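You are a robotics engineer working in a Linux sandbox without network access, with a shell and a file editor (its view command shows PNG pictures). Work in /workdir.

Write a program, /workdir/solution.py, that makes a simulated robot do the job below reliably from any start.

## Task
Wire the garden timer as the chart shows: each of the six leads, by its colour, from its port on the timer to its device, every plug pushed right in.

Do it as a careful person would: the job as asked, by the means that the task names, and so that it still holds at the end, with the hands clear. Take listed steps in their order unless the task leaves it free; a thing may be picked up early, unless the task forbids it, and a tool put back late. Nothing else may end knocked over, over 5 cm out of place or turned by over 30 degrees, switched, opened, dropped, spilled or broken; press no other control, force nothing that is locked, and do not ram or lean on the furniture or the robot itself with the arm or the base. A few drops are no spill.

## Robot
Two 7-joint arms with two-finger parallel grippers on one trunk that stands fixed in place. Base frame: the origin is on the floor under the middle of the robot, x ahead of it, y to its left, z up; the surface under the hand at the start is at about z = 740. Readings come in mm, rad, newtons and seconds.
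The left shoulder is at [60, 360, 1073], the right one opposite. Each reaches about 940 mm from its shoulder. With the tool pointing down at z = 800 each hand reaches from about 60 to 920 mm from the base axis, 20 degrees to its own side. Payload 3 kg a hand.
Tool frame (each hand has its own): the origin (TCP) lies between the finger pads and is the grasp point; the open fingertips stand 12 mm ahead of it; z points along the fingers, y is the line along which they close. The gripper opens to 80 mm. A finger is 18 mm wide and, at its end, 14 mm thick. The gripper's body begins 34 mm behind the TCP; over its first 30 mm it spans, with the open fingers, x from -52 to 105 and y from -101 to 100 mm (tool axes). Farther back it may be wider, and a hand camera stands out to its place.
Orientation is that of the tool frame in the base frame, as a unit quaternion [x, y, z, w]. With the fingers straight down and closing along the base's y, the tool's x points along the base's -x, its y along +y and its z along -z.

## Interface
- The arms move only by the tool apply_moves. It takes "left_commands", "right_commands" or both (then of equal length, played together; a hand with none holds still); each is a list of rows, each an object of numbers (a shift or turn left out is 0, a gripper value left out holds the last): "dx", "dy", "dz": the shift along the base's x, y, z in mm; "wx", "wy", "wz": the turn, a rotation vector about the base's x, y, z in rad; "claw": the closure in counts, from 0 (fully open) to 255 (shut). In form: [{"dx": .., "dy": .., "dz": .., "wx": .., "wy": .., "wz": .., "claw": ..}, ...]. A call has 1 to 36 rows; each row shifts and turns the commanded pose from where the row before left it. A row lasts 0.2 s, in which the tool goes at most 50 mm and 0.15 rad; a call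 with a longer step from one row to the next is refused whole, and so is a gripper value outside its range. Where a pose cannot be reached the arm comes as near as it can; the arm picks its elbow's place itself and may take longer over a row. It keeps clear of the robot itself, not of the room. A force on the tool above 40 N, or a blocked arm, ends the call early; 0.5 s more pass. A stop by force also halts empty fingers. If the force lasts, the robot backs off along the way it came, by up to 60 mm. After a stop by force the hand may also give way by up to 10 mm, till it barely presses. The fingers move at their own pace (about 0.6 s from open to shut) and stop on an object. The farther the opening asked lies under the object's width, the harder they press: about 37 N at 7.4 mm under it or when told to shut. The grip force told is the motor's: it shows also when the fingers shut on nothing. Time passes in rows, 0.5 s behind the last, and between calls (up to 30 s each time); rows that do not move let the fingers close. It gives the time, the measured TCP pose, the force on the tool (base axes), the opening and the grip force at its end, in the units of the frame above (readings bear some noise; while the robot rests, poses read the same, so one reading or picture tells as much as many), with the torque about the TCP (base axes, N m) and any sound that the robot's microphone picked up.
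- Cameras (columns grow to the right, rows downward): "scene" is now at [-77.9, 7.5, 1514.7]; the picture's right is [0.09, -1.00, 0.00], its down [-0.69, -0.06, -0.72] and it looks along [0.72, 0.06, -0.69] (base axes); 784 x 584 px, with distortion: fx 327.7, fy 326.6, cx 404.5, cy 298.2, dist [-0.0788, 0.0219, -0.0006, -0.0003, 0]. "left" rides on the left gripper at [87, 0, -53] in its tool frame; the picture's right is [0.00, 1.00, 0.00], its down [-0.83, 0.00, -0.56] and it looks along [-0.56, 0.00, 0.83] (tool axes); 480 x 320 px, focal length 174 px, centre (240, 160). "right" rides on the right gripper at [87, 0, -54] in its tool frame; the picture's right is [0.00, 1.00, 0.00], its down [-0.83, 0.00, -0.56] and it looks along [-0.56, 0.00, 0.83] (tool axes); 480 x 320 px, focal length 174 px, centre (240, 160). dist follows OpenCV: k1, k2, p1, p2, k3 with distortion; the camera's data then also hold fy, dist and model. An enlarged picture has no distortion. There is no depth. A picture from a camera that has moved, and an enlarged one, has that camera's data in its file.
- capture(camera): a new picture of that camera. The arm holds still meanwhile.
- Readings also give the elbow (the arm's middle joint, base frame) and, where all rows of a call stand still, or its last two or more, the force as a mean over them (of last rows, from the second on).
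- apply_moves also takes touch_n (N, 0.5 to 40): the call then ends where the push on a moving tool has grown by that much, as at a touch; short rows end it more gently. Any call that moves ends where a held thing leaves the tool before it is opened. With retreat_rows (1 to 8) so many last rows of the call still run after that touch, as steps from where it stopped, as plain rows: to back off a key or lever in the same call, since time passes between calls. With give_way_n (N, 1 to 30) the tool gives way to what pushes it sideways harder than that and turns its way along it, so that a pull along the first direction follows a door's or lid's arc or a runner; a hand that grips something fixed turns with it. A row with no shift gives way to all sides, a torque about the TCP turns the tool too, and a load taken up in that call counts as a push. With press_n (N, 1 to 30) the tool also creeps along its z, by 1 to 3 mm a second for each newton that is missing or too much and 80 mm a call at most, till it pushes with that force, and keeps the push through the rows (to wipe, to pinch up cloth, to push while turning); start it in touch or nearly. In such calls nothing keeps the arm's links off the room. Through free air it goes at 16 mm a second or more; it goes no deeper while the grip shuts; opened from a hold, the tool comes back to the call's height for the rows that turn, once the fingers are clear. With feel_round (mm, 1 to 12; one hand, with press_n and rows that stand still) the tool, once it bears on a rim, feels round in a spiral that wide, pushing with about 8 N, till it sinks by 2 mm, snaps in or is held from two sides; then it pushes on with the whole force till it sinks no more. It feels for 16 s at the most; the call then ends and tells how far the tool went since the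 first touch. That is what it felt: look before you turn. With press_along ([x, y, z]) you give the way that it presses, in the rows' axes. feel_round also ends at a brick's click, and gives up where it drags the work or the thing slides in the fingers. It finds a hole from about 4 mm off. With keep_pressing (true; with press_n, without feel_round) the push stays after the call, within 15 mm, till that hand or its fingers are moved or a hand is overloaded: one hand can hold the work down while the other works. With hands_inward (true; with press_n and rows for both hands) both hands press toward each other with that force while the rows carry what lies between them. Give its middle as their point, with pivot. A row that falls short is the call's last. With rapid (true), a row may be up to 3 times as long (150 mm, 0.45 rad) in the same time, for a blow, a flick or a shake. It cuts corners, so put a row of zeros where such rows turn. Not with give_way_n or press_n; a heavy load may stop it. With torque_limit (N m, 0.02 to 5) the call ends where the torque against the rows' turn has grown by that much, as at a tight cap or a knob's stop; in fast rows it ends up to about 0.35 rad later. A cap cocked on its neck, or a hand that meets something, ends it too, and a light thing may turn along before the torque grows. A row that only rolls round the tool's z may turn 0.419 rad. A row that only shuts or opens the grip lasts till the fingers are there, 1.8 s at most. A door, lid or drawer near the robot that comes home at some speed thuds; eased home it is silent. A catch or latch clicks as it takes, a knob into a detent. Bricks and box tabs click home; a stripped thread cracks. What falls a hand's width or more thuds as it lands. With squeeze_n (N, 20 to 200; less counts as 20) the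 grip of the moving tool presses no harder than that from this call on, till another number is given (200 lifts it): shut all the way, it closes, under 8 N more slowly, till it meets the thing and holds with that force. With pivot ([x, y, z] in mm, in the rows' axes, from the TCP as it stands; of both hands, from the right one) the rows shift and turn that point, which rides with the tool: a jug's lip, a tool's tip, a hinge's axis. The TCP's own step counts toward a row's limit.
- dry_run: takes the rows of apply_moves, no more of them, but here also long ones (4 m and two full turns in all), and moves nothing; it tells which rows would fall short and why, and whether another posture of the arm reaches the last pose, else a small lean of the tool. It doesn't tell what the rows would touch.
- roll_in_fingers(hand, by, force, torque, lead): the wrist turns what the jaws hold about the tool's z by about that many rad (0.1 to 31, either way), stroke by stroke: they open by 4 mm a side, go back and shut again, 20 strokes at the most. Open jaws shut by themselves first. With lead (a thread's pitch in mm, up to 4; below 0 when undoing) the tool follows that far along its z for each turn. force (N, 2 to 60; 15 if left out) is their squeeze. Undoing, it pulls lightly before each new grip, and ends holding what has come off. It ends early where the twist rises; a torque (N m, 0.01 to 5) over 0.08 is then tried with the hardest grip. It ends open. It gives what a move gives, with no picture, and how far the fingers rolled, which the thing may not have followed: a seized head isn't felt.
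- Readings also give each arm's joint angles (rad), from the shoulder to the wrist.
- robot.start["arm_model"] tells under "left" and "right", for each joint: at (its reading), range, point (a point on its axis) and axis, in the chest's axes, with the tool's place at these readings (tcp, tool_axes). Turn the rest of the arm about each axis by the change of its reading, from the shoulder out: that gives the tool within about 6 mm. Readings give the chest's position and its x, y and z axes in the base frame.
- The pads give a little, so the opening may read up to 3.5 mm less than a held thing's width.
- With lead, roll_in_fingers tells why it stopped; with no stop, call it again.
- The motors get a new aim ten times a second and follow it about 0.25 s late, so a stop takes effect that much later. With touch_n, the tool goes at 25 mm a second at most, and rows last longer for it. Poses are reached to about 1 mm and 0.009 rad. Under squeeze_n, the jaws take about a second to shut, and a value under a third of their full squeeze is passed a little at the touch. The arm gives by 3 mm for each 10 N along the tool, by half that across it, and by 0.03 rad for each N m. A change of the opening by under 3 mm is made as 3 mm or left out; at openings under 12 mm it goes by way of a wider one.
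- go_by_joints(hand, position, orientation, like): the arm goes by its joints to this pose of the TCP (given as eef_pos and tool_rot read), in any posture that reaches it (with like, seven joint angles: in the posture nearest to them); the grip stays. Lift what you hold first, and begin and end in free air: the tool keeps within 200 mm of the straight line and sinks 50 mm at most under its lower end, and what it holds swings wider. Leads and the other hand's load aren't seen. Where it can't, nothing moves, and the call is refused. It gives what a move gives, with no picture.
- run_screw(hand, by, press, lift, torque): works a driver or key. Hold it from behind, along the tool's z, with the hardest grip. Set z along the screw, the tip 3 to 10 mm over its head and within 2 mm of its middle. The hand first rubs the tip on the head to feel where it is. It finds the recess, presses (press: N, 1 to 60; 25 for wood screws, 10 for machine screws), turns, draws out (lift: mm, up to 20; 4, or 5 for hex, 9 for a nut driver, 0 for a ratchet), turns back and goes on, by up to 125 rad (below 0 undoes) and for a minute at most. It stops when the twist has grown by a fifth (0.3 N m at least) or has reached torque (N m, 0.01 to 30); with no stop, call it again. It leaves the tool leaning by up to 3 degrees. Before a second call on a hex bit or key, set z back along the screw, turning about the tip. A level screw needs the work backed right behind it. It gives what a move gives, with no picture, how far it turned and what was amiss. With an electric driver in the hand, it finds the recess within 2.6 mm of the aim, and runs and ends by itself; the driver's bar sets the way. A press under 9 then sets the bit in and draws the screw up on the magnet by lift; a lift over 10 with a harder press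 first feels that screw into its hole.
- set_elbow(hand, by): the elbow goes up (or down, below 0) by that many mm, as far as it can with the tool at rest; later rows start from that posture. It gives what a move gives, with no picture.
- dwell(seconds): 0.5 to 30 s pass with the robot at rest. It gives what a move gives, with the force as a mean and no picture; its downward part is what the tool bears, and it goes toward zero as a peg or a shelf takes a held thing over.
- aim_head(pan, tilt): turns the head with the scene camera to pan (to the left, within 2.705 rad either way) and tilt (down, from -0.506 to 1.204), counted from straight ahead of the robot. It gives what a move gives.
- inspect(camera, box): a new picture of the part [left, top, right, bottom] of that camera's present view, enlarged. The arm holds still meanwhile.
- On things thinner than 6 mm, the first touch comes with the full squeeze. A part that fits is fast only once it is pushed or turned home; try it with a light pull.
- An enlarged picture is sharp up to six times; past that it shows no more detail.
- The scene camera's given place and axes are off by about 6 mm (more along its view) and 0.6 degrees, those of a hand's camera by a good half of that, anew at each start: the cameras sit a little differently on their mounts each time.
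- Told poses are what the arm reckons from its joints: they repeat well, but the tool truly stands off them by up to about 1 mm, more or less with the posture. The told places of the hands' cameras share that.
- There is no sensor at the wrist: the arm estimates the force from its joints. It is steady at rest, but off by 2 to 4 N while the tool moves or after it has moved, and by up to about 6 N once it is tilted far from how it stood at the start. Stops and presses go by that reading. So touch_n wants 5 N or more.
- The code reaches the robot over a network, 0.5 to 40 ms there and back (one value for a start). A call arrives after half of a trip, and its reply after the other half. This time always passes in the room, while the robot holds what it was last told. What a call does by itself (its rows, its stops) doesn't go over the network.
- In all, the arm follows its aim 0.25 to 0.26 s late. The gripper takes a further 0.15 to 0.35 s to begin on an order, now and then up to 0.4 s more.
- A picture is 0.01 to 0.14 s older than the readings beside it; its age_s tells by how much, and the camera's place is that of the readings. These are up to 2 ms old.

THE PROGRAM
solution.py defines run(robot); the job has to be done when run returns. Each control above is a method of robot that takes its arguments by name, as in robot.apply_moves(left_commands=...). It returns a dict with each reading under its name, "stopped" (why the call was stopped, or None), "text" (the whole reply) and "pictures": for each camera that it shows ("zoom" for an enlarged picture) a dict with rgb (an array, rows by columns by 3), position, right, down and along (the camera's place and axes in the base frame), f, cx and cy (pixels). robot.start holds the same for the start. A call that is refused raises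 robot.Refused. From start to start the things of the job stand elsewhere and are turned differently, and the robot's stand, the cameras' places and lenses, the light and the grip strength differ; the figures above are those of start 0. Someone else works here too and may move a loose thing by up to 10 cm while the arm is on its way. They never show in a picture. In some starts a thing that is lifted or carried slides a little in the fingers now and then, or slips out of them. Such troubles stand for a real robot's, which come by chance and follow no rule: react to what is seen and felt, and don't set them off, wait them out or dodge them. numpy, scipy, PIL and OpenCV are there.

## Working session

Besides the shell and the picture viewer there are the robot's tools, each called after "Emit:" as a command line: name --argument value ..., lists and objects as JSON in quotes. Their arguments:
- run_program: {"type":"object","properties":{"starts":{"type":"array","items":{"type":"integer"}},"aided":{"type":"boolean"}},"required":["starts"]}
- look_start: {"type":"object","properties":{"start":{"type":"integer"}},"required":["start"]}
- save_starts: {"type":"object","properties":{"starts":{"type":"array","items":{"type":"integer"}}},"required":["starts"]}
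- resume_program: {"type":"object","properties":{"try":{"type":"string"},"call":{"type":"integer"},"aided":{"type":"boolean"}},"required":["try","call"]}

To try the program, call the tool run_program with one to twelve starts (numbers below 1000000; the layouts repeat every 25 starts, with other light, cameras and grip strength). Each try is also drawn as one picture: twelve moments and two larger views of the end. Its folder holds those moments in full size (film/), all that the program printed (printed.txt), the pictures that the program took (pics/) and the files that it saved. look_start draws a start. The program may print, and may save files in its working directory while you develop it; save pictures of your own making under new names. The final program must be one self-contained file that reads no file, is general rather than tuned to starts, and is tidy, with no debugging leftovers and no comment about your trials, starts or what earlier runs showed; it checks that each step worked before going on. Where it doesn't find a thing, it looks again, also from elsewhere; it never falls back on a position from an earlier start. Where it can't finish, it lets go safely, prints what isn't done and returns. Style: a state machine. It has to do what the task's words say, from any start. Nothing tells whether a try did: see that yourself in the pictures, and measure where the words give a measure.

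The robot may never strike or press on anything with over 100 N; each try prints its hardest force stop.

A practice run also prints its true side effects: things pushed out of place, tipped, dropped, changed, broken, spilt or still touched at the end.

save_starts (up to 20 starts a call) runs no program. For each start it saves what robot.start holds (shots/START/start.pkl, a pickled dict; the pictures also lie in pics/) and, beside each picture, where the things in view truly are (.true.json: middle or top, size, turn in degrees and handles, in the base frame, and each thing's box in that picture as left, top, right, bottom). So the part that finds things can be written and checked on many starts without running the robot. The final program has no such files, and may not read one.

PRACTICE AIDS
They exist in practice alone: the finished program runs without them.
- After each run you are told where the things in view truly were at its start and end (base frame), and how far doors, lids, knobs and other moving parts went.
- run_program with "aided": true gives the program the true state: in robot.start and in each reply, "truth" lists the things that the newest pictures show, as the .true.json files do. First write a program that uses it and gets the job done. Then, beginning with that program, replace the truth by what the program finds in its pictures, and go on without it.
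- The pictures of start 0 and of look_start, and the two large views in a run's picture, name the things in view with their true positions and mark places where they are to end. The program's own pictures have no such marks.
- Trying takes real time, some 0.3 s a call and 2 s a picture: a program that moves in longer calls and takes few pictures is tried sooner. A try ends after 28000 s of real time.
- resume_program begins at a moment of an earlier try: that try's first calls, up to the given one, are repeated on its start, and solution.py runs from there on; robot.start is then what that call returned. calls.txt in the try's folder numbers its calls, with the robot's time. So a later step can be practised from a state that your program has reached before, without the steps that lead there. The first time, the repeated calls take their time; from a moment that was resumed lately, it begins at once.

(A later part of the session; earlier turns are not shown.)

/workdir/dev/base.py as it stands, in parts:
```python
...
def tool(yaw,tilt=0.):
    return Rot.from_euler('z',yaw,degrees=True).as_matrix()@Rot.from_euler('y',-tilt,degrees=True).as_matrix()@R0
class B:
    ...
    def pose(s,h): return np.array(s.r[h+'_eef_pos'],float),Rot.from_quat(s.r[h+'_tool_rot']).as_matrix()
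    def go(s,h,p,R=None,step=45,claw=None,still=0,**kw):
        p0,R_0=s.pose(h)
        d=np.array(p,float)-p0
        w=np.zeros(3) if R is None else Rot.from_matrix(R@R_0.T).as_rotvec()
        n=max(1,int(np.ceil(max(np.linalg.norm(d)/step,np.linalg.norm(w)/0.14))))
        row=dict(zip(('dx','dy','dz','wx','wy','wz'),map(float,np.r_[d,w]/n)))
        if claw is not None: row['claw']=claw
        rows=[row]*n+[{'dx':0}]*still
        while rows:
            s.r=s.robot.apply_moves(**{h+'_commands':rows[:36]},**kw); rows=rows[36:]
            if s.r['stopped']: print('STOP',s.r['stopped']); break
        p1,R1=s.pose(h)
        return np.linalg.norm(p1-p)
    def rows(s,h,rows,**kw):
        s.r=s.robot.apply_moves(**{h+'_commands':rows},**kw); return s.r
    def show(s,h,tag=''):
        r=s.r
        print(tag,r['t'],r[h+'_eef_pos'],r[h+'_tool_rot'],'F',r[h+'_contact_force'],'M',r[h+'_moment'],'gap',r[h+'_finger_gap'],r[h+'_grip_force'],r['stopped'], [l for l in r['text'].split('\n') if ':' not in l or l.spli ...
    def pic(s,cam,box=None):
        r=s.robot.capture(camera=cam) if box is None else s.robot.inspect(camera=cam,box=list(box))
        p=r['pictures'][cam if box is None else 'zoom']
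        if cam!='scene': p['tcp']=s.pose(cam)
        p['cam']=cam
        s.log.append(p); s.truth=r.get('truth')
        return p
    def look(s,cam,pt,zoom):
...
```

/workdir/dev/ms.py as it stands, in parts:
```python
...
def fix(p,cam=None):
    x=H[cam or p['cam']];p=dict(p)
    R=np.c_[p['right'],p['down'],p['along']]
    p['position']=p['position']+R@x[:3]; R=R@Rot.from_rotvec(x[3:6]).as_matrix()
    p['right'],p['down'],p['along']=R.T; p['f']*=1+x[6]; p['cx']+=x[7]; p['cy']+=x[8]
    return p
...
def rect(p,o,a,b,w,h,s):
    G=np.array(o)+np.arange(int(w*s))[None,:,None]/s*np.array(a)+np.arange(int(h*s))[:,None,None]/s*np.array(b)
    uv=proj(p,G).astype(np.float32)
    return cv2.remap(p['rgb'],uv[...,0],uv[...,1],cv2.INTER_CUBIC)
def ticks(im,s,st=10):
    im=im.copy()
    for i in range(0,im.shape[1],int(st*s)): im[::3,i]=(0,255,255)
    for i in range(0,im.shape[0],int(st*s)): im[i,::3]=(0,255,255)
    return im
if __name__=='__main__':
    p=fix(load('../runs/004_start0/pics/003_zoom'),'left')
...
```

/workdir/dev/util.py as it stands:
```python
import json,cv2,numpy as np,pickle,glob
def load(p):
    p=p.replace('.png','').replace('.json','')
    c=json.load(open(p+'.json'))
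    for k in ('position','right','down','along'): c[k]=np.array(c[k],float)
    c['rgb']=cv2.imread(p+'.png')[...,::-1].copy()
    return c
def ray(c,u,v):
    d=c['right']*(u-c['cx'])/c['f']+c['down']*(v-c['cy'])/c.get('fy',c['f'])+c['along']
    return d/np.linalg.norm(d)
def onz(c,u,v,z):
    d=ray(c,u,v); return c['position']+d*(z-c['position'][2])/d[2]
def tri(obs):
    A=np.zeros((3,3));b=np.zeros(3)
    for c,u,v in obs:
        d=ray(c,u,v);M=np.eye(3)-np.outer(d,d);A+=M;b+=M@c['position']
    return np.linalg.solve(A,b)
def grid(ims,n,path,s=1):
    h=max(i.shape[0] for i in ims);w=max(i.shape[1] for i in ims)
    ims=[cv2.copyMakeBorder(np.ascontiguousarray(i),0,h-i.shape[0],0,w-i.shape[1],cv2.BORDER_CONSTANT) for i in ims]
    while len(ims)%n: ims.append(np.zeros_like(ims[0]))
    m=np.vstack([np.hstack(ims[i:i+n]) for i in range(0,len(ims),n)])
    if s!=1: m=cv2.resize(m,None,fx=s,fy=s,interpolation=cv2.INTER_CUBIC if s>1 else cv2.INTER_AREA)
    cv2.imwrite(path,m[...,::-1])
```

View /workdir/dev/v/a.png

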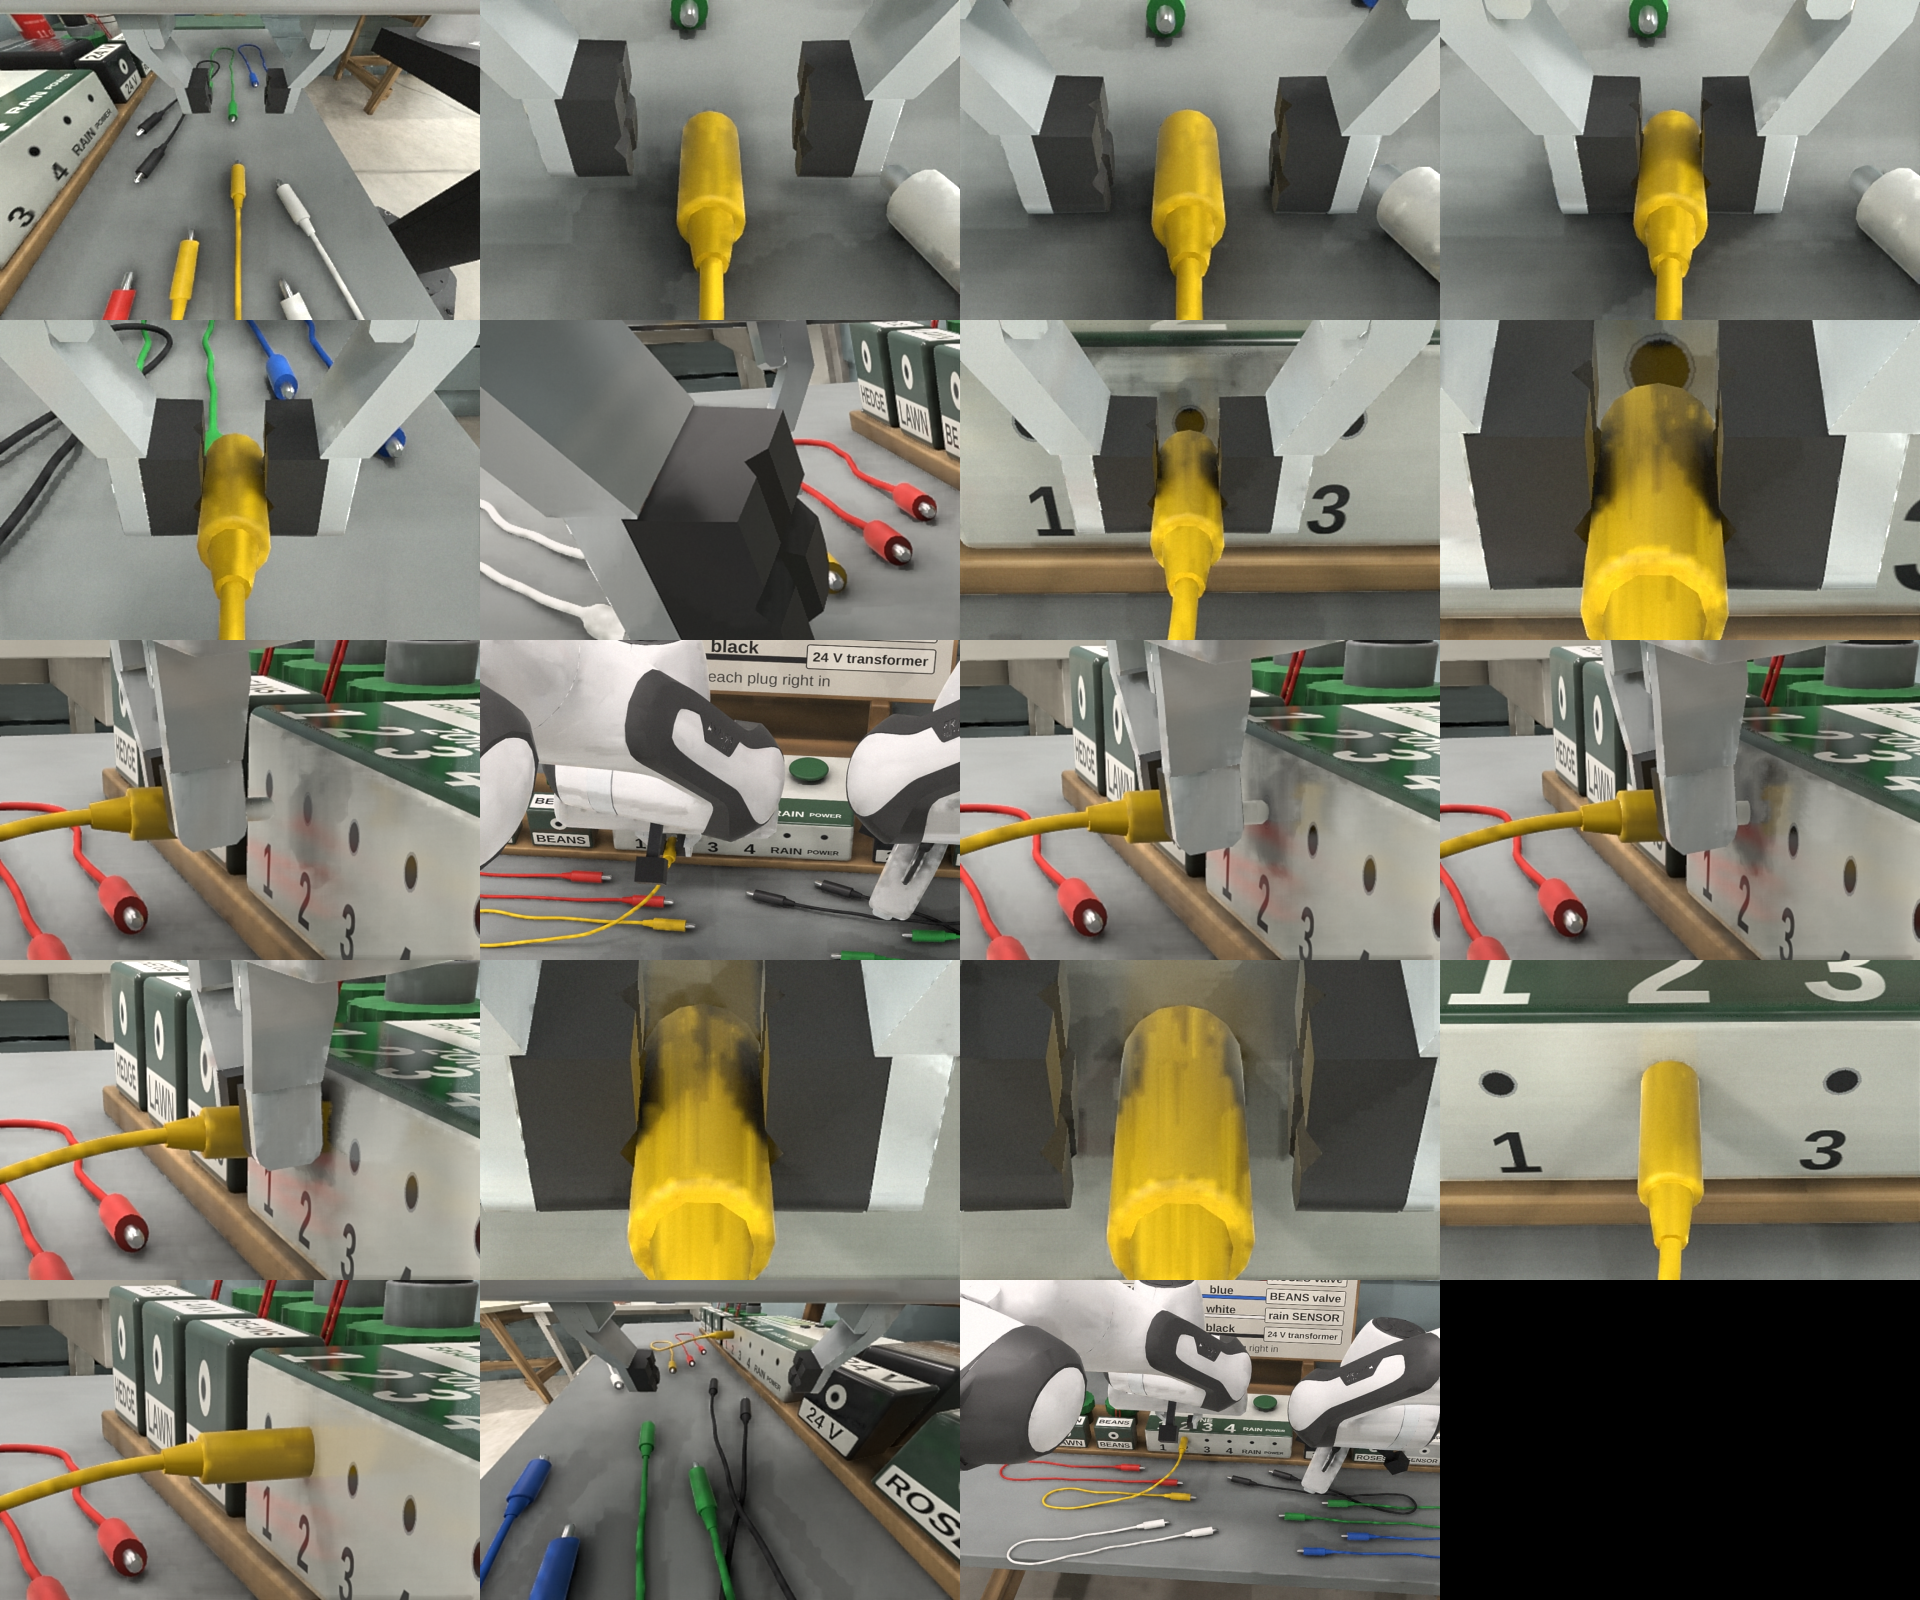

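```bash
cd /workdir/dev; cat > td.py <<'E'
from util import *
def projd(p,X):
    q=(X-p['position'])@np.c_[p['right'],p['down'],p['along']]
    x,y=q[...,0]/q[...,2],q[...,1]/q[...,2]
    if 'dist' in p:
        k1,k2,p1,p2,k3=p['dist'];r=x*x+y*y;g=1+r*(k1+r*(k2+r*k3))
        x,y=x*g+2*p1*x*y+p2*(r+2*x*x),y*g+p1*(r+2*y*y)+2*p2*x*y
    return np.stack([p['cx']+p['f']*x,p['cy']+p.get('fy',p['f'])*y],-1)
if __name__=='__main__':
  ims=[]
  for s in range(12):
    d=pickle.load(open(f'../shots/{s}/start.pkl','rb'));p=d['pictures']['scene']
    xs=np.arange(950,380,-2.);ys=np.arange(620,-620,-2.)
    G=np.stack([xs[:,None]+0*ys,ys+0*xs[:,None],0*xs[:,None]+0*ys+744],-1)
    uv=projd(p,G).astype(np.float32)
    im=cv2.remap(p['rgb'],uv[...,0],uv[...,1],cv2.INTER_CUBIC)
    for x in range(400,950,100): im[(950-x)//2,::4]=(0,255,255)
    for y in range(-600,601,100): im[::4 if y else 2,(620-y)//2]=(0,255,255)
    cv2.putText(im,str(s),(5,25),0,1,(255,0,0),2)
    ims.append(im)
    T=json.load(open(f'../shots/{s}/pics/000_scene.true.json'))['things']
    print(s,p['f'],[(t['name'][:2],int(t['centre'][2]),t['tilt']) for t in T if 'plug' in t['name'] and (t['centre'][2]!=746 or t['tilt']<88)],sum('plug' in t['name'] for t in T))
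  grid(ims,3,'v/a.png')
E
python3 td.py
```

```text
0 327.7 [] 10
1 343.1 [] 10
2 446.1 [] 10
3 335.1 [] 10
4 419.4 [] 10
5 412.6 [] 10
6 364.0 [] 10
7 383.5 [] 10
8 342.9 [] 10
9 440.2 [] 10
10 361.6 [] 10
11 378.8 [] 10
```

View /workdir/dev/v/a.png

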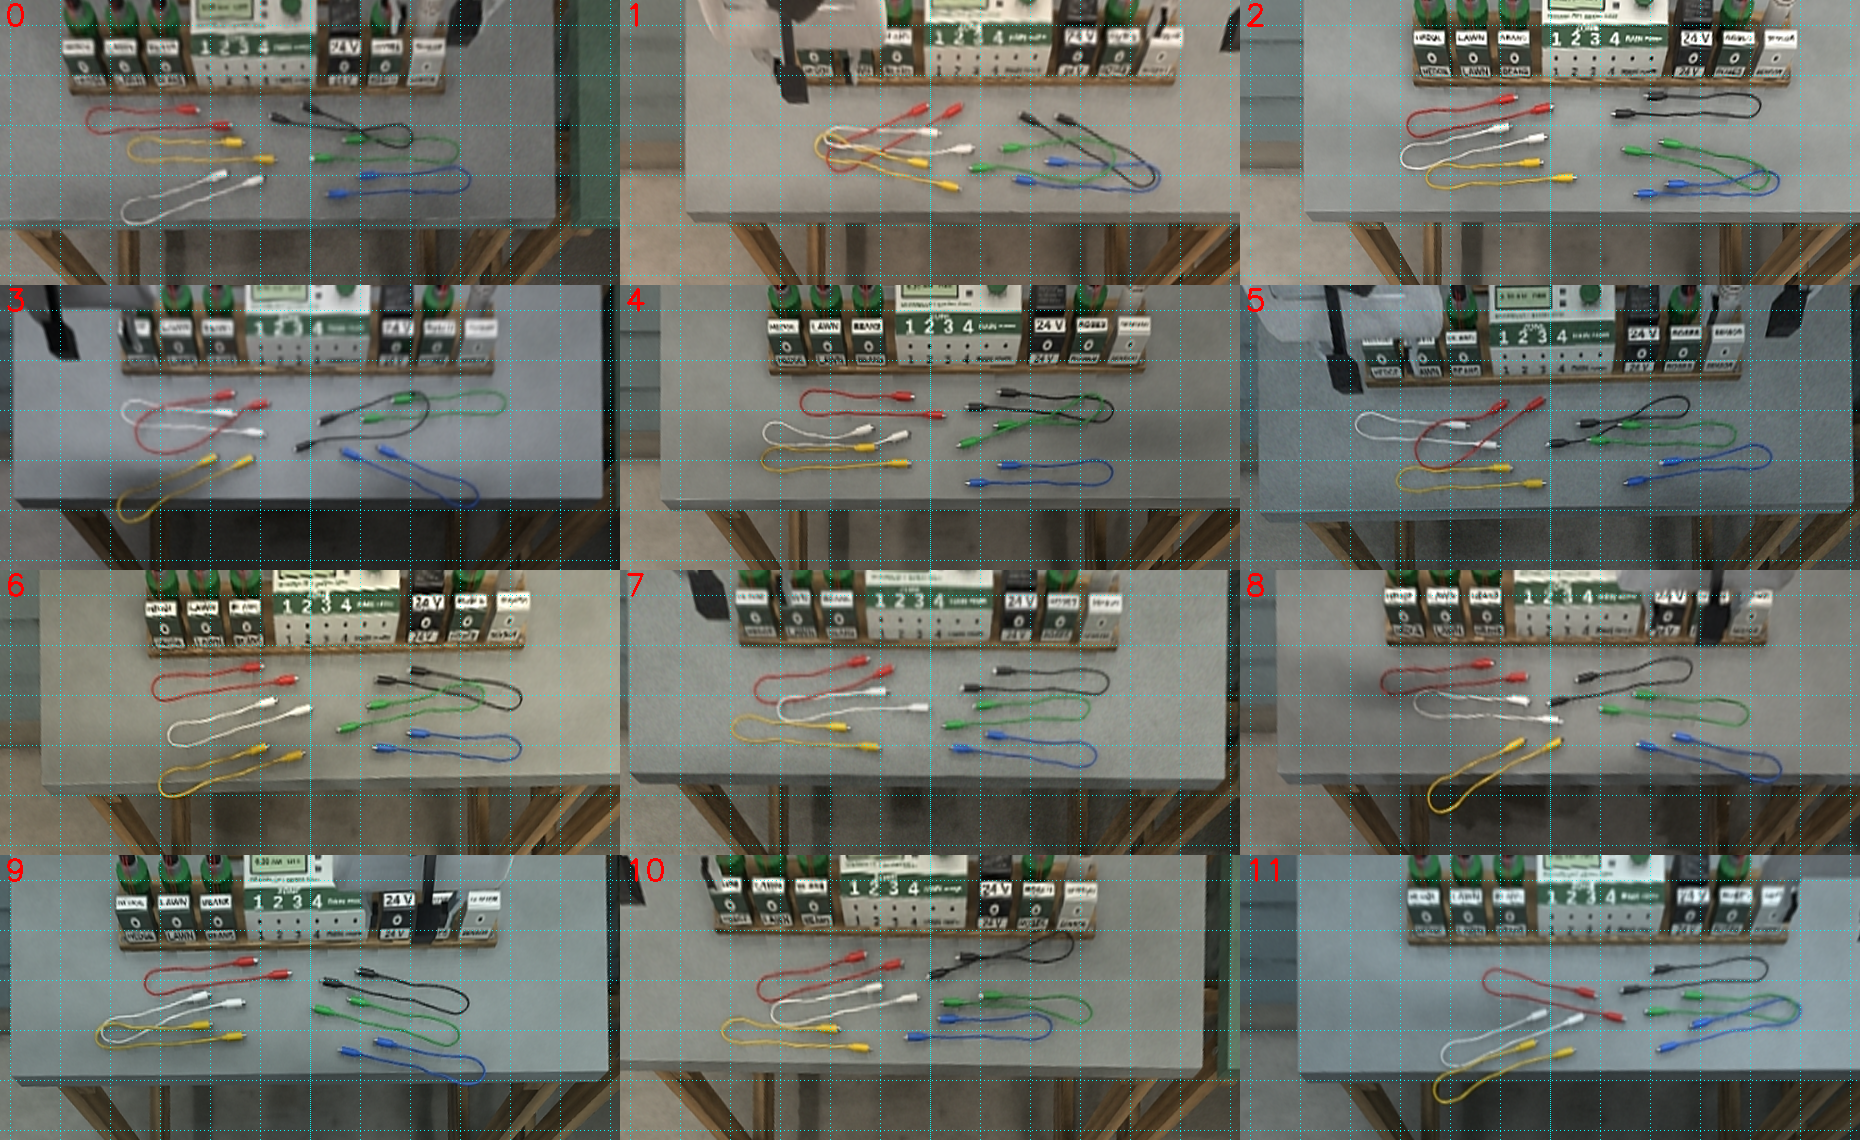

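```bash
cd /workdir; cat > dev/e3.py <<'E'
def cl(mm): return int(round(255*(1-mm/80)))
def run(robot):
    b=B(robot)
    h='left'
    b.go('right',[620,-170,900],tool(90,45),claw=0,still=1)
    b.go(h,[620,120,900],tool(0,0),claw=cl(12),still=2)
    b.look('right',[600,120,930],2.3); b.log[-1]['other']=b.pose('left')
    b.go(h,[620,120,900],tool(-90,0),claw=cl(12),still=2)
    b.look('right',[620,120,930],2); b.log[-1]['other']=b.pose('left')
    b.look('right',[620,120,900],6); b.log[-1]['other']=b.pose('left')
    # side views of the devices
    b.go(h,[600,400,900],tool(0,0))
    b.go(h,[790,560,850],tool(-90,35),claw=0,still=1)
    b.look(h,[820,428,800],3)
    b.go(h,[790,450,960],tool(-90,-10),claw=0,still=1)
    b.look(h,[820,400,800],2.5)
    b.go('right',[600,-350,900],tool(0,0))
    b.go('right',[790,-360,850],tool(90,35),claw=0,still=1)
    b.look('right',[820,-224,800],3)
    b.go('right',[780,-200,980],tool(90,-10),claw=0,still=1)
    b.look('right',[820,-146,800],2.2)
    b.go('right',[500,-400,950],tool(0,0))
    # probing the underside of the body on the timer's top
    b.go(h,[700,120,900],tool(-90,0),claw=cl(12))
    for d,yaw in ((40,-90),(70,-90),(85,-90),(92,-90),(97,-90),(102,-90),(106,-90),(92,90),(97,90),(102,90),(15,0),(22,0),(28,0),(34,0),(45,0)):
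        y=100 if yaw!=-90 else 70
        b.go(h,[777.3-d,y,830],tool(yaw,0),still=1)
        b.go(h,[777.3-d,y,778],tool(yaw,0),still=1)
        b.go(h,[777.3-d,y,757],None,touch_n=5,step=2); print(d,yaw,b.r[h+'_eef_pos'],b.r[h+'_contact_force'],bool(b.r['stopped']))
        b.go(h,[777.3-d,y,830])
    # camera block on the table
    for t in (18,24,30):
        b.go(h,[660,500,810],tool(0,t),still=1)
        b.go(h,[660,500,750],None,touch_n=5,step=3); print('tilt',t,b.r[h+'_eef_pos'],b.r[h+'_contact_force'],b.r[h+'_moment'],bool(b.r['stopped']))
    for t in (0,10,15,20):
        R=Rot.from_euler('x',t,degrees=True).as_matrix()@tool(0,0)
        b.go(h,[660,500,780],R,still=1)
        b.go(h,[660,500,745],None,touch_n=5,step=2); print('roll',t,b.r[h+'_eef_pos'],b.r[h+'_contact_force'],b.r[h+'_moment'],b.r[h+'_finger_gap'],bool(b.r['stopped']))
    b.go(h,[600,400,900],tool(0,0))
    pickle.dump(b.log,open('log.pkl','wb'))
E
sed -i "s/print('STOP',s.r\['stopped'\]); break/break/" dev/base.py; cat dev/base.py dev/e3.py > solution.py
```

```text
(no output)
```

Emit:
run_program --starts '[0]'

```text
start 0: the program ran to its end; ended at 160 s after 93 calls; force stops 0; side effects: none; picture: runs/007_start0/film.png
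truly, at the start (base frame, mm): green lead middle [658.0, -194.0, 742.0]; green plug middle [641.0, -27.0, 746.0], turned 174.0 degrees; green plug middle [677.0, -91.0, 746.0], turned -162.0 degrees; yellow lead middle [657.0, 251.0, 742.0]; yellow plug middle [638.0, 84.0, 746.0], turned 172.0 degrees; yellow plug middle [673.0, 148.0, 746.0], turned 175.0 degrees; red lead middle [720.0, 340.0, 742.0]; red plug middle [706.0, 173.0, 746.0], turned 177.0 degrees; red plug middle [739.0, 238.0, 746.0], turned 5.0 degrees; blue lead middle [593.0, -222.0, 742.0]; blue plug middle [569.0, -56.0, 746.0], turned 47.0 degrees; blue plug middle [606.0, -119.0, 746.0], turned 129.0 degrees; white lead middle [558.0, 270.0, 742.0]; white plug middle [596.0, 107.0, 746.0], turned -167.0 degrees; white plug middle [607.0, 179.0, 746.0], turned -165.0 degrees; black lead middle [697.0, -103.0, 746.0]
truly, at the end (base frame, mm): green lead middle [658.0, -194.0, 742.0]; green plug middle [641.0, -27.0, 746.0], turned 174.0 degrees; green plug middle [677.0, -91.0, 746.0], turned -156.0 degrees; yellow lead middle [657.0, 251.0, 742.0]; yellow plug middle [638.0, 84.0, 746.0], turned 172.0 degrees; yellow plug middle [673.0, 148.0, 746.0], turned 175.0 degrees; red lead middle [720.0, 340.0, 742.0]; red plug middle [706.0, 173.0, 746.0], turned 177.0 degrees; red plug middle [739.0, 238.0, 746.0], turned 5.0 degrees; blue lead middle [593.0, -222.0, 742.0]; blue plug middle [569.0, -56.0, 746.0], turned 47.0 degrees; blue plug middle [606.0, -119.0, 746.0], turned 129.0 degrees; white lead middle [558.0, 270.0, 742.0]; white plug middle [596.0, 107.0, 746.0], turned -167.0 degrees; white plug middle [607.0, 179.0, 746.0], turned -165.0 degrees; black lead middle [700.0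, -103.0, 746.0]
40 -90 [738.4, 69.9, 769.8] [-2.2, 1.3, 1.8] True
70 -90 [707.5, 69.5, 769.3] [-1.3, 0.3, 1.4] True
85 -90 [693.6, 70.2, 769.3] [-2.1, 0.3, 1.5] True
92 -90 [685.3, 69.9, 768.7] [-0.9, 0.3, 1.9] True
97 -90 [680.4, 70.0, 765.4] [-0.5, -0.4, -1.3] True
102 -90 [675.3, 69.2, 757.7] [-1.3, -0.1, 0.7] False
106 -90 [672.3, 70.0, 757.4] [-0.9, 1.4, 1.6] False
92 90 [685.9, 100.1, 769.4] [-1.8, 1.1, 1.8] True
97 90 [680.6, 99.4, 765.1] [-0.1, 1.3, 3.0] True
102 90 [675.8, 99.3, 757.1] [-0.6, 1.8, 0.9] False
15 0 [762.4, 100.3, 769.3] [0.8, 1.1, 0.6] True
22 0 [755.9, 99.8, 759.3] [-1.4, 0.2, 0.3] True
28 0 [749.9, 100.5, 759.2] [-1.6, 1.3, 1.7] False
34 0 [743.9, 99.7, 759.4] [-2.2, 0.7, 2.9] False
45 0 [732.9, 100.7, 759.2] [-0.9, 0.5, 1.2] True
tilt 18 [661.1, 499.3, 754.9] [0.6, 0.1, 2.3] [-0.04, 0.19, 0.04] True
tilt 24 [658.9, 500.1, 755.0] [-1.2, 0.3, 2.2] [-0.05, -0.05, 0.11] True
tilt 30 [660.9, 499.2, 755.5] [-0.6, -0.8, 3.1] [-0.04, 0.15, 0.2] True
roll 0 [659.9, 500.9, 752.5] [0.1, -1.0, 0.0] [0.05, 0.04, 0.11] 12.4 True
roll 10 [660.3, 499.4, 756.2] [-1.1, 1.1, 0.5] [-0.16, -0.02, 0.09] 12.4 True
roll 15 [659.7, 500.5, 757.4] [-0.2, 0.3, -0.2] [0.02, 0.12, 0.08] 12.4 True
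roll 20 [660.1, 499.5, 759.3] [-2.0, -0.5, -0.1] [0.03, -0.06, 0.01] 12.4 True
```

```bash
cd /workdir/dev; cat > ms2.py <<'E'
from ms import *
L=[fix(p) for p in pickle.load(open('../runs/007_start0/log.pkl','rb'))]
t,R=L[0]['other']; a=ticks(rect(L[0],t+R@[130,0,-150],-R[:,0],R[:,2],220,170,3.5),3.5)
t,R=L[1]['other']; b=ticks(rect(L[1],t+R@[0,-110,-150],R[:,1],R[:,2],220,170,3.5),3.5)
t,R=L[2]['other']; c=ticks(rect(L[2],t+R@[-9,-50,-45],R[:,1],R[:,2],100,70,7),7,5)
d=ticks(rect(L[3],[757.3,428,870],[1,0,0],[0,0,-1],120,130,4.5),4.5)
e=ticks(rect(L[5],[757.3,-224.5,870],[1,0,0],[0,0,-1],120,130,4.5),4.5)
f=L[6]['rgb']
grid([a,b,c,d,e,cv2.resize(f,None,fx=1.5,fy=1.5)],3,'v/a.png',.85)
E
python3 ms2.py
```

```text
(no output)
```

View /workdir/dev/v/a.png

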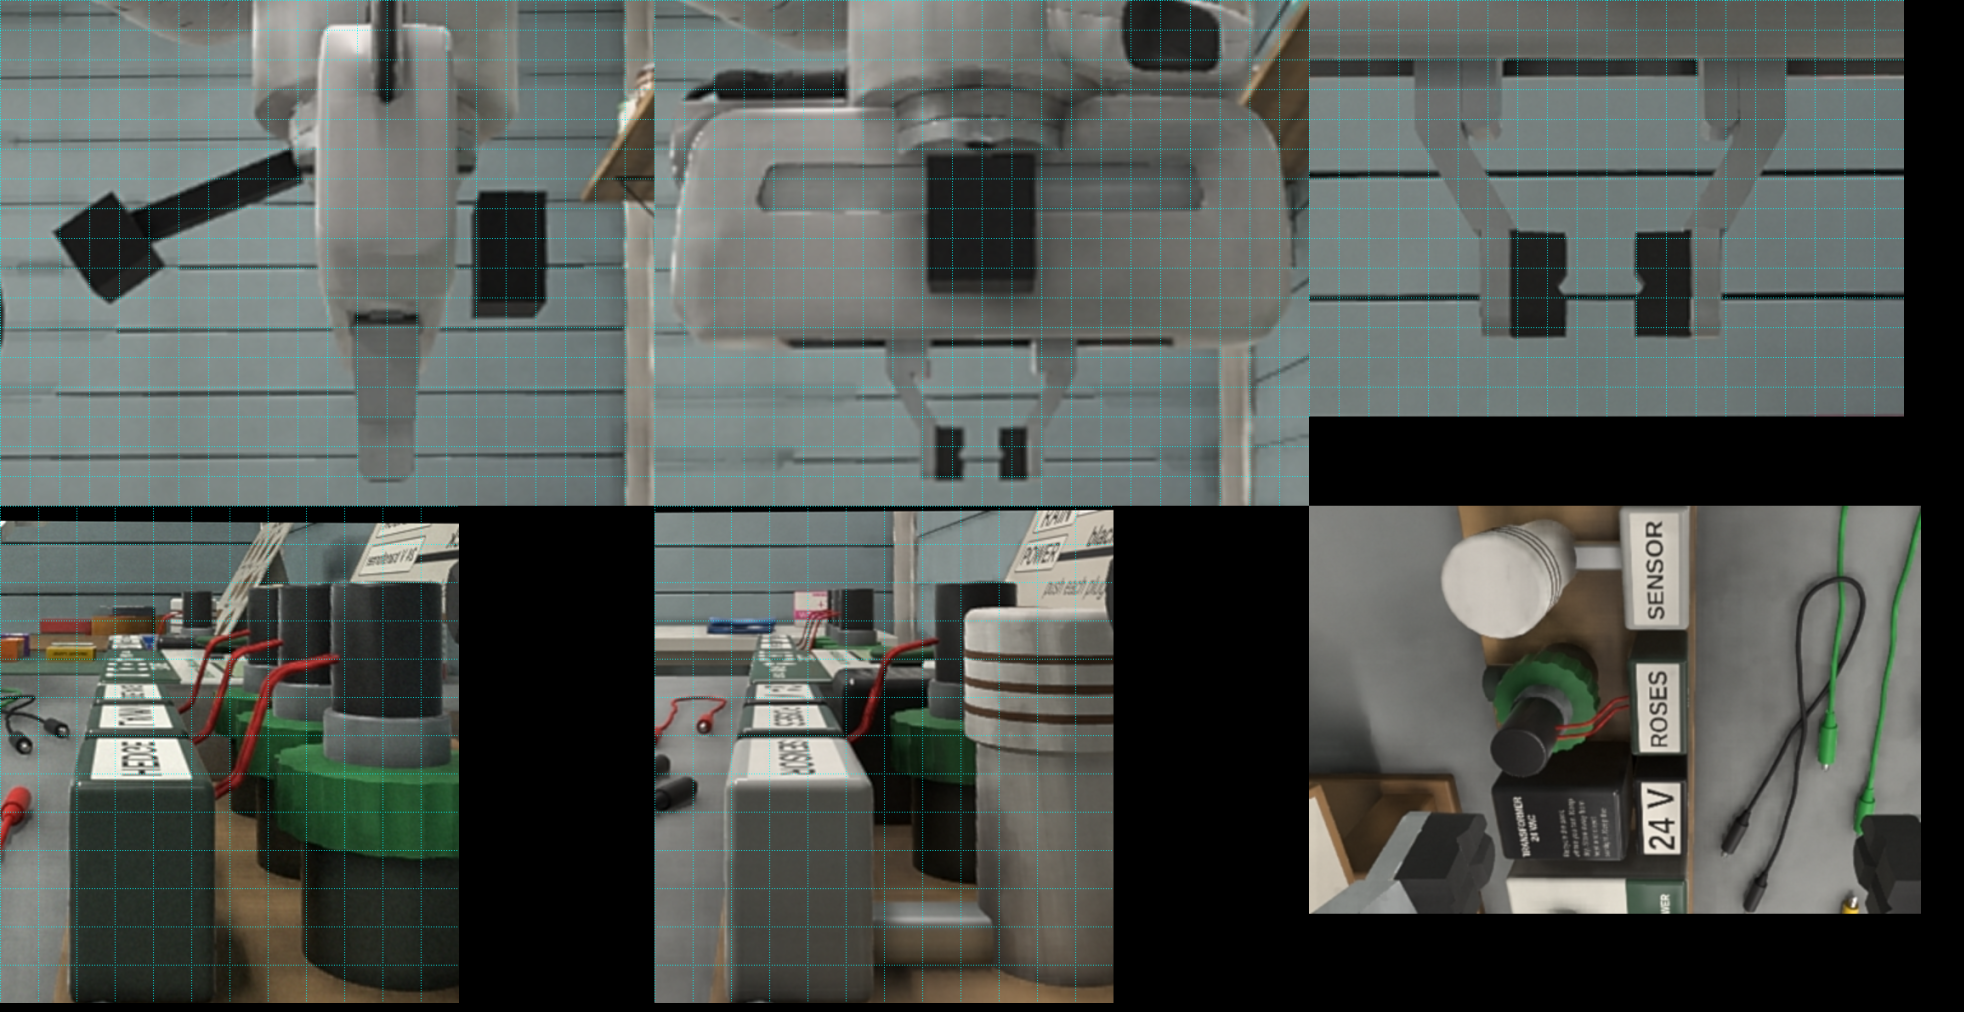

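```bash
cd /workdir; cat > dev/e4.py <<'E'
def cl(mm): return int(round(255*(1-mm/80)))
def run(robot):
    b=B(robot)
    T=16
    h='left'
    b.go('right',[560,-300,900],tool(60,20),claw=0)
    def pick(p,yaw,T,roll=0):
        R=Rot.from_euler('z',yaw,degrees=True).as_matrix()@Rot.from_euler('x',roll,degrees=True).as_matrix()@tool(0,T)
        d=-Rot.from_euler('z',yaw,degrees=True).as_matrix()@Rot.from_euler('x',roll,degrees=True).as_matrix()@np.array([0,0,-1.])
        p=np.array(p,float)
        b.go(h,p+[0,0,90],R,claw=cl(18 if roll else 22),still=1)
        b.go(h,p+d*20,R,still=1)
        b.go(h,p+d*4,R,touch_n=5,step=2); b.show(h,'touch')
        b.rows(h,[{'claw':255}]); b.show(h,'shut')
        q,R=b.pose(h)
        off=R.T@(p-q)
        b.go(h,q+[0,0,45],R,still=1); b.show(h,'up')
        b.look(h,b.pose(h)[0]-[0,0,10],4)
        return off
    off=pick([638,84,746],-92.5,T); print(off)
    R=tool(0,T)
    S=np.array([777.3,154.8,788])
    def at(dx,dy=0,dz=0): return S+[dx-15.5,dy,dz]-R@off
    b.go(h,at(-40),R,still=1)
    for dy,dz in ((0,0),(1.2,0),(2.2,0),(3.2,0),(0,1.5),(0,3),(0,-1.5),(0,-3)):
        b.go(h,at(-12,dy,dz),R,still=1); b.go(h,at(-12,dy,dz),R,still=2)
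        p0=b.pose(h)[0]; f0=np.array(b.r[h+'_contact_force'])
        o=[]
        for k in range(3):
            b.rows(h,[{'dx':3.2}]+[{'dx':0}]*2)
            o.append(((b.pose(h)[0]-at(0)).round(1).tolist(),(b.r[h+'_contact_force']-f0).round().tolist()))
        b.rows(h,[{'dx':-3.2}]*3+[{'dx':0}]*2)
        print((p0-at(0)).round(1),o,'back',(b.pose(h)[0]-at(0)).round(1),(b.r[h+'_contact_force']-f0).round())
        b.rows(h,[{'dx':-4}]*2+[{'dx':0}]*2)
    b.go(h,at(-12,2.5,2),R,still=1)
    b.look(h,b.pose(h)[0]-[0,0,10],4)
    b.rows(h,[{'dx':0}]*10,press_n=28,press_along=[1,0,0],feel_round=4); b.show(h,'feel'); print((b.pose(h)[0]-at(0)).round(1), b.r['text'][:400])
    b.rows(h,[{'dx':0}]*3); b.show(h,'rest')
    for k in range(9):
        b.rows(h,[{'dx':-1.5}]+[{'dx':0}]*2); print('pull',(b.pose(h)[0]-at(0)).round(1),b.r[h+'_contact_force'])
    b.go(h,at(-20),R,still=1)
    def insert():
        b.go(h,at(-12),R,still=1);b.go(h,at(-12),R,still=1)
        b.rows(h,[{'dx':2}]*11+[{'dx':0}]*3); print('in',(b.pose(h)[0]-at(0)).round(1),b.r[h+'_contact_force'])
        b.rows(h,[{'dx':b.r[h+'_contact_force'][0]*.3}]+[{'dx':0}]*2); print('relax',(b.pose(h)[0]-at(0)).round(1),b.r[h+'_contact_force'])
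        b.rows(h,[{'claw':cl(20)}])
        b.go(h,b.pose(h)[0]+[-5,0,50])
        b.look(h,S,4)
        b.go(h,[550,350,950],tool(0,0))
        b.pic('scene',[280,230,540,360])
    insert()
    off=pick([673,148,746],-90,T); print(off)
    S=np.array([777.3,426.3,788]); b.go(h,at(-110,-100,20),tool(0,T)); b.go(h,at(-60,0,20),R)
    insert()
    pickle.dump(b.log,open('log.pkl','wb'))
E
cat dev/base.py dev/e4.py > solution.py
```

```text
(no output)
```

Emit:
run_program --starts '[0]'

```text
start 0: the program ran to its end; ended at 146 s after 104 calls; force stops 0; side effects: none; picture: runs/008_start0/film.png
truly, at the start (base frame, mm): green lead middle [658.0, -194.0, 742.0]; green plug middle [641.0, -27.0, 746.0], turned 174.0 degrees; green plug middle [677.0, -91.0, 746.0], turned -162.0 degrees; yellow lead middle [657.0, 251.0, 742.0]; yellow plug middle [638.0, 84.0, 746.0], turned 172.0 degrees; yellow plug middle [673.0, 148.0, 746.0], turned 175.0 degrees; red lead middle [720.0, 340.0, 742.0]; red plug middle [706.0, 173.0, 746.0], turned 177.0 degrees; red plug middle [739.0, 238.0, 746.0], turned 5.0 degrees; blue lead middle [593.0, -222.0, 742.0]; blue plug middle [569.0, -56.0, 746.0], turned 47.0 degrees; blue plug middle [606.0, -119.0, 746.0], turned 129.0 degrees; white lead middle [558.0, 270.0, 742.0]; white plug middle [596.0, 107.0, 746.0], turned -167.0 degrees; white plug middle [607.0, 179.0, 746.0], turned -165.0 degrees; black lead middle [697.0, -103.0, 746.0]
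truly, at the end (base frame, mm): green lead middle [658.0, -194.0, 742.0]; green plug middle [641.0, -27.0, 746.0], turned 174.0 degrees; green plug middle [677.0, -91.0, 746.0], turned -162.0 degrees; yellow lead middle [692.0, 313.0, 767.0]; yellow plug middle [762.0, 154.0, 786.0], turned -148.0 degrees; yellow plug middle [762.0, 425.0, 787.0], turned 92.0 degrees; red lead middle [721.0, 340.0, 742.0]; red plug middle [706.0, 173.0, 746.0], turned 178.0 degrees; red plug middle [739.0, 238.0, 746.0], turned 5.0 degrees; blue lead middle [593.0, -222.0, 742.0]; blue plug middle [569.0, -56.0, 746.0], turned 47.0 degrees; blue plug middle [606.0, -119.0, 746.0], turned 129.0 degrees; white lead middle [558.0, 270.0, 742.0]; white plug middle [596.0, 107.0, 746.0], turned -167.0 degrees; white plug middle [607.0, 179.0, 746.0], turned -165.0 degrees; black lead middle [697.0, -103.0, 746.0]
   2.8   0.5] [-2.  1. -0.]
[-12.2   0.4   1.5] [([-8.6, 0.5, 1.7], [2.0, -1.0, -1.0]), ([-5.7, -0.2, 1.6], [-2.0, 1.0, -0.0]), ([-4.6, -0.1, 1.5], [-8.0, 2.0, 2.0])] back [-12.    0.3   1.4] [ 2. -0. -1.]
[-12.   -0.4   3. ] [([-8.8, -0.0, 2.5], [-1.0, 1.0, -0.0]), ([-6.7, -0.1, 2.2], [-2.0, 1.0, -2.0]), ([-4.5, 0.1, 2.1], [-9.0, 2.0, -2.0])] back [-11.7   0.6   2.9] [ 1.  1. -1.]
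[-11.8   0.4  -0.8] [([-9.0, 0.9, -1.2], [-1.0, -1.0, 0.0]), ([-7.3, -0.0, -0.9], [-6.0, 0.0, 2.0]), ([-7.2, -0.0, -0.7], [-16.0, 2.0, 4.0])] back [-11.4   0.5  -0.6] [ 1. -1. -1.]
[-12.4   0.3  -3.1] [([-8.8, 0.3, -3.0], [1.0, -1.0, 0.0]), ([-7.4, 0.1, -3.2], [-6.0, 0.0, 1.0]), ([-7.4, 0.1, -3.2], [-16.0, 2.0, 4.0])] back [-12.    0.1  -3.8] [ 1. -1.  1.]
feel 100.0 [760.0, 155.1, 796.9] [0.0, 0.991, 0.0, 0.135] F [-8.7, -1.2, 2.0] M [-0.15, 0.0, 0.03] gap 10.6 37.2 None []
[-2.8 -0.   0.6] t: 100.0
left_eef_pos: [760.0, 155.1, 796.9]
left_tool_rot: [0.0, 0.991, 0.0, 0.135]
left_contact_force: [-8.7, -1.2, 2.0]
left_mean force: [-8.63, 0.06, 0.85]
left_moment: [-0.15, 0.0, 0.03]
left_finger_gap: 10.6
left_grip_force: 37.2
left_joint angles: [0.607, 0.876, -0.344, 1.63, 0.37, 0.436, 0.096]
left_elbow: [315.9, 215.9, 1216.1]
right_eef_pos: [560.0, -299.9, 899.9]
right_tool_rot: [-0.491
rest 101.2 [760.0, 155.1, 796.9] [0.0, 0.991, 0.0, 0.135] F [-8.7, -1.3, 1.9] M [-0.15, -0.01, 0.02] gap 10.6 36.8 None []
pull [-2.8  0.1  0.6] [-2.8, -2.4, -0.1]
pull [-2.8  0.1  0.6] [0.4, -2.7, -1.1]
pull [-2.9 -0.   0.5] [6.3, -2.8, -2.5]
pull [-3.4 -0.   0.7] [8.1, -3.0, -3.3]
pull [-7.7  1.7  2.2] [0.5, 0.4, 0.3]
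pull [-9.5  1.8  1.7] [0.4, 1.2, -0.5]
pull [-10.5   1.6   1.7] [-0.4, -0.4, 0.1]
pull [-12.1   1.3   1.6] [-0.5, -0.6, 0.0]
pull [-13.9   1.6   2.3] [0.3, -1.3, 2.7]
in [ 2.7 -0.1 -0.6] [-25.7, 4.8, 6.1]
relax [ 2.6 -0.  -0.8] [-1.2, 1.5, -1.6]
touch 129.1 [674.1, 147.7, 758.2] [0.699, 0.702, -0.093, 0.1] F [-1.1, -0.6, 1.9] M [0.22, 0.02, 0.07] gap 20.5 0.0 stopped in row 7 (left hand): the force on the tool changed by as much as was asked; the commanded pose now lies on the row's line, as far along as the tool got []
shut 130.3 [673.2, 147.9, 759.1] [0.699, 0.702, -0.096, 0.098] F [-2.2, 2.3, 4.6] M [0.16, 0.18, 0.05] gap 10.3 37.0 None []
up 131.2 [672.8, 147.9, 802.9] [0.701, 0.7, -0.099, 0.097] F [-0.3, -0.1, 0.4] M [-0.08, -0.01, -0.05] gap 10.3 37.3 None []
[ 3.65677822 -0.22861386 12.57917759]
in [ 2.9 -0.4 -2.3] [-22.4, -2.9, 2.6]
relax [ 2.8 -0.4 -2.5] [-2.6, -3.1, -1.8]
```

```bash
cd /workdir; head -9 runs/008_start0/printed.txt | cut -c1-260; cd dev; python3 -c "
from util import *
L=pickle.load(open('../runs/008_start0/log.pkl','rb'))
grid([p['rgb'][::-1,::-1] for p in L if p['cam']!='scene'],5,'v/a.png',1)
grid([p['rgb'] for p in L if p['cam']=='scene'],2,'v/b.png',1)
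a=cv2.imread('v/a.png');b=cv2.imread('v/b.png');grid([cv2.resize(a,None,fx=1568/2400,fy=1568/2400)[...,::-1]],1,'v/a.png');cv2.imwrite('v/a.png',np.vstack([cv2.imread('v/a.png'),b[100:]]))
"
```

```text
touch 8.7 [638.4, 83.0, 754.3] [0.716, 0.684, -0.102, 0.096] F [0.1, 1.1, 1.9] M [0.02, 0.06, 0.01] gap 21.8 0.1 stopped in row 8 (left hand): the force on the tool changed by as much as was asked; the commanded pose now lies on the row's line, as far along as
shut 9.8 [638.3, 83.0, 754.3] [0.716, 0.684, -0.102, 0.096] F [0.4, 0.9, 1.3] M [0.03, 0.06, 0.01] gap 10.6 36.8 None []
up 10.8 [638.7, 83.4, 799.6] [0.716, 0.684, -0.102, 0.096] F [-0.2, 1.4, -0.3] M [-0.21, -0.1, 0.01] gap 10.6 37.0 None []
[ 3.24874517 -0.32853503  7.70179976]
[-11.5   0.8  -0.2] [([-9.0, 0.9, -0.1], [0.0, -2.0, -2.0]), ([-6.6, -0.0, 0.0], [-2.0, -4.0, -1.0]), ([-4.9, 0.1, -0.4], [-8.0, -2.0, 3.0])] back [-11.4   0.8  -0.4] [ 3. -2. -0.]
[-11.7   0.7   0.7] [([-8.7, 1.2, 0.4], [1.0, -0.0, 1.0]), ([-6.2, 0.1, -0.2], [-1.0, -4.0, 0.0]), ([-4.5, 0.1, -0.2], [-8.0, -1.0, 3.0])] back [-11.9   1.3   0. ] [ 1. -3. -1.]
[-12.    2.2   0.3] [([-8.9, 2.6, 0.5], [-1.0, 2.0, 1.0]), ([-6.5, 0.5, -0.1], [-2.0, -3.0, -1.0]), ([-5.0, 0.2, -0.2], [-8.0, -2.0, -0.0])] back [-11.6   2.3   0.5] [ 0. -0. -1.]
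[-12.4   2.8   0.2] [([-9.1, 2.7, 0.6], [-2.0, -1.0, 0.0]), ([-7.1, 2.1, -0.1], [-3.0, -2.0, 0.0]), ([-5.0, 0.2, -0.1], [-8.0, -1.0, 1.0])] back [-12.    2.8   0.5] [-2.  1. -0.]
[-12.2   0.4   1.5] [([-8.6, 0.5, 1.7], [2.0, -1.0, -1.0]), ([-5.7, -0.2, 1.6], [-2.0, 1.0, -0.0]), ([-4.6, -0.1, 1.5], [-8.0, 2.0, 2.0])] back [-12.    0.3   1.4] [ 2. -0. -1.]
```

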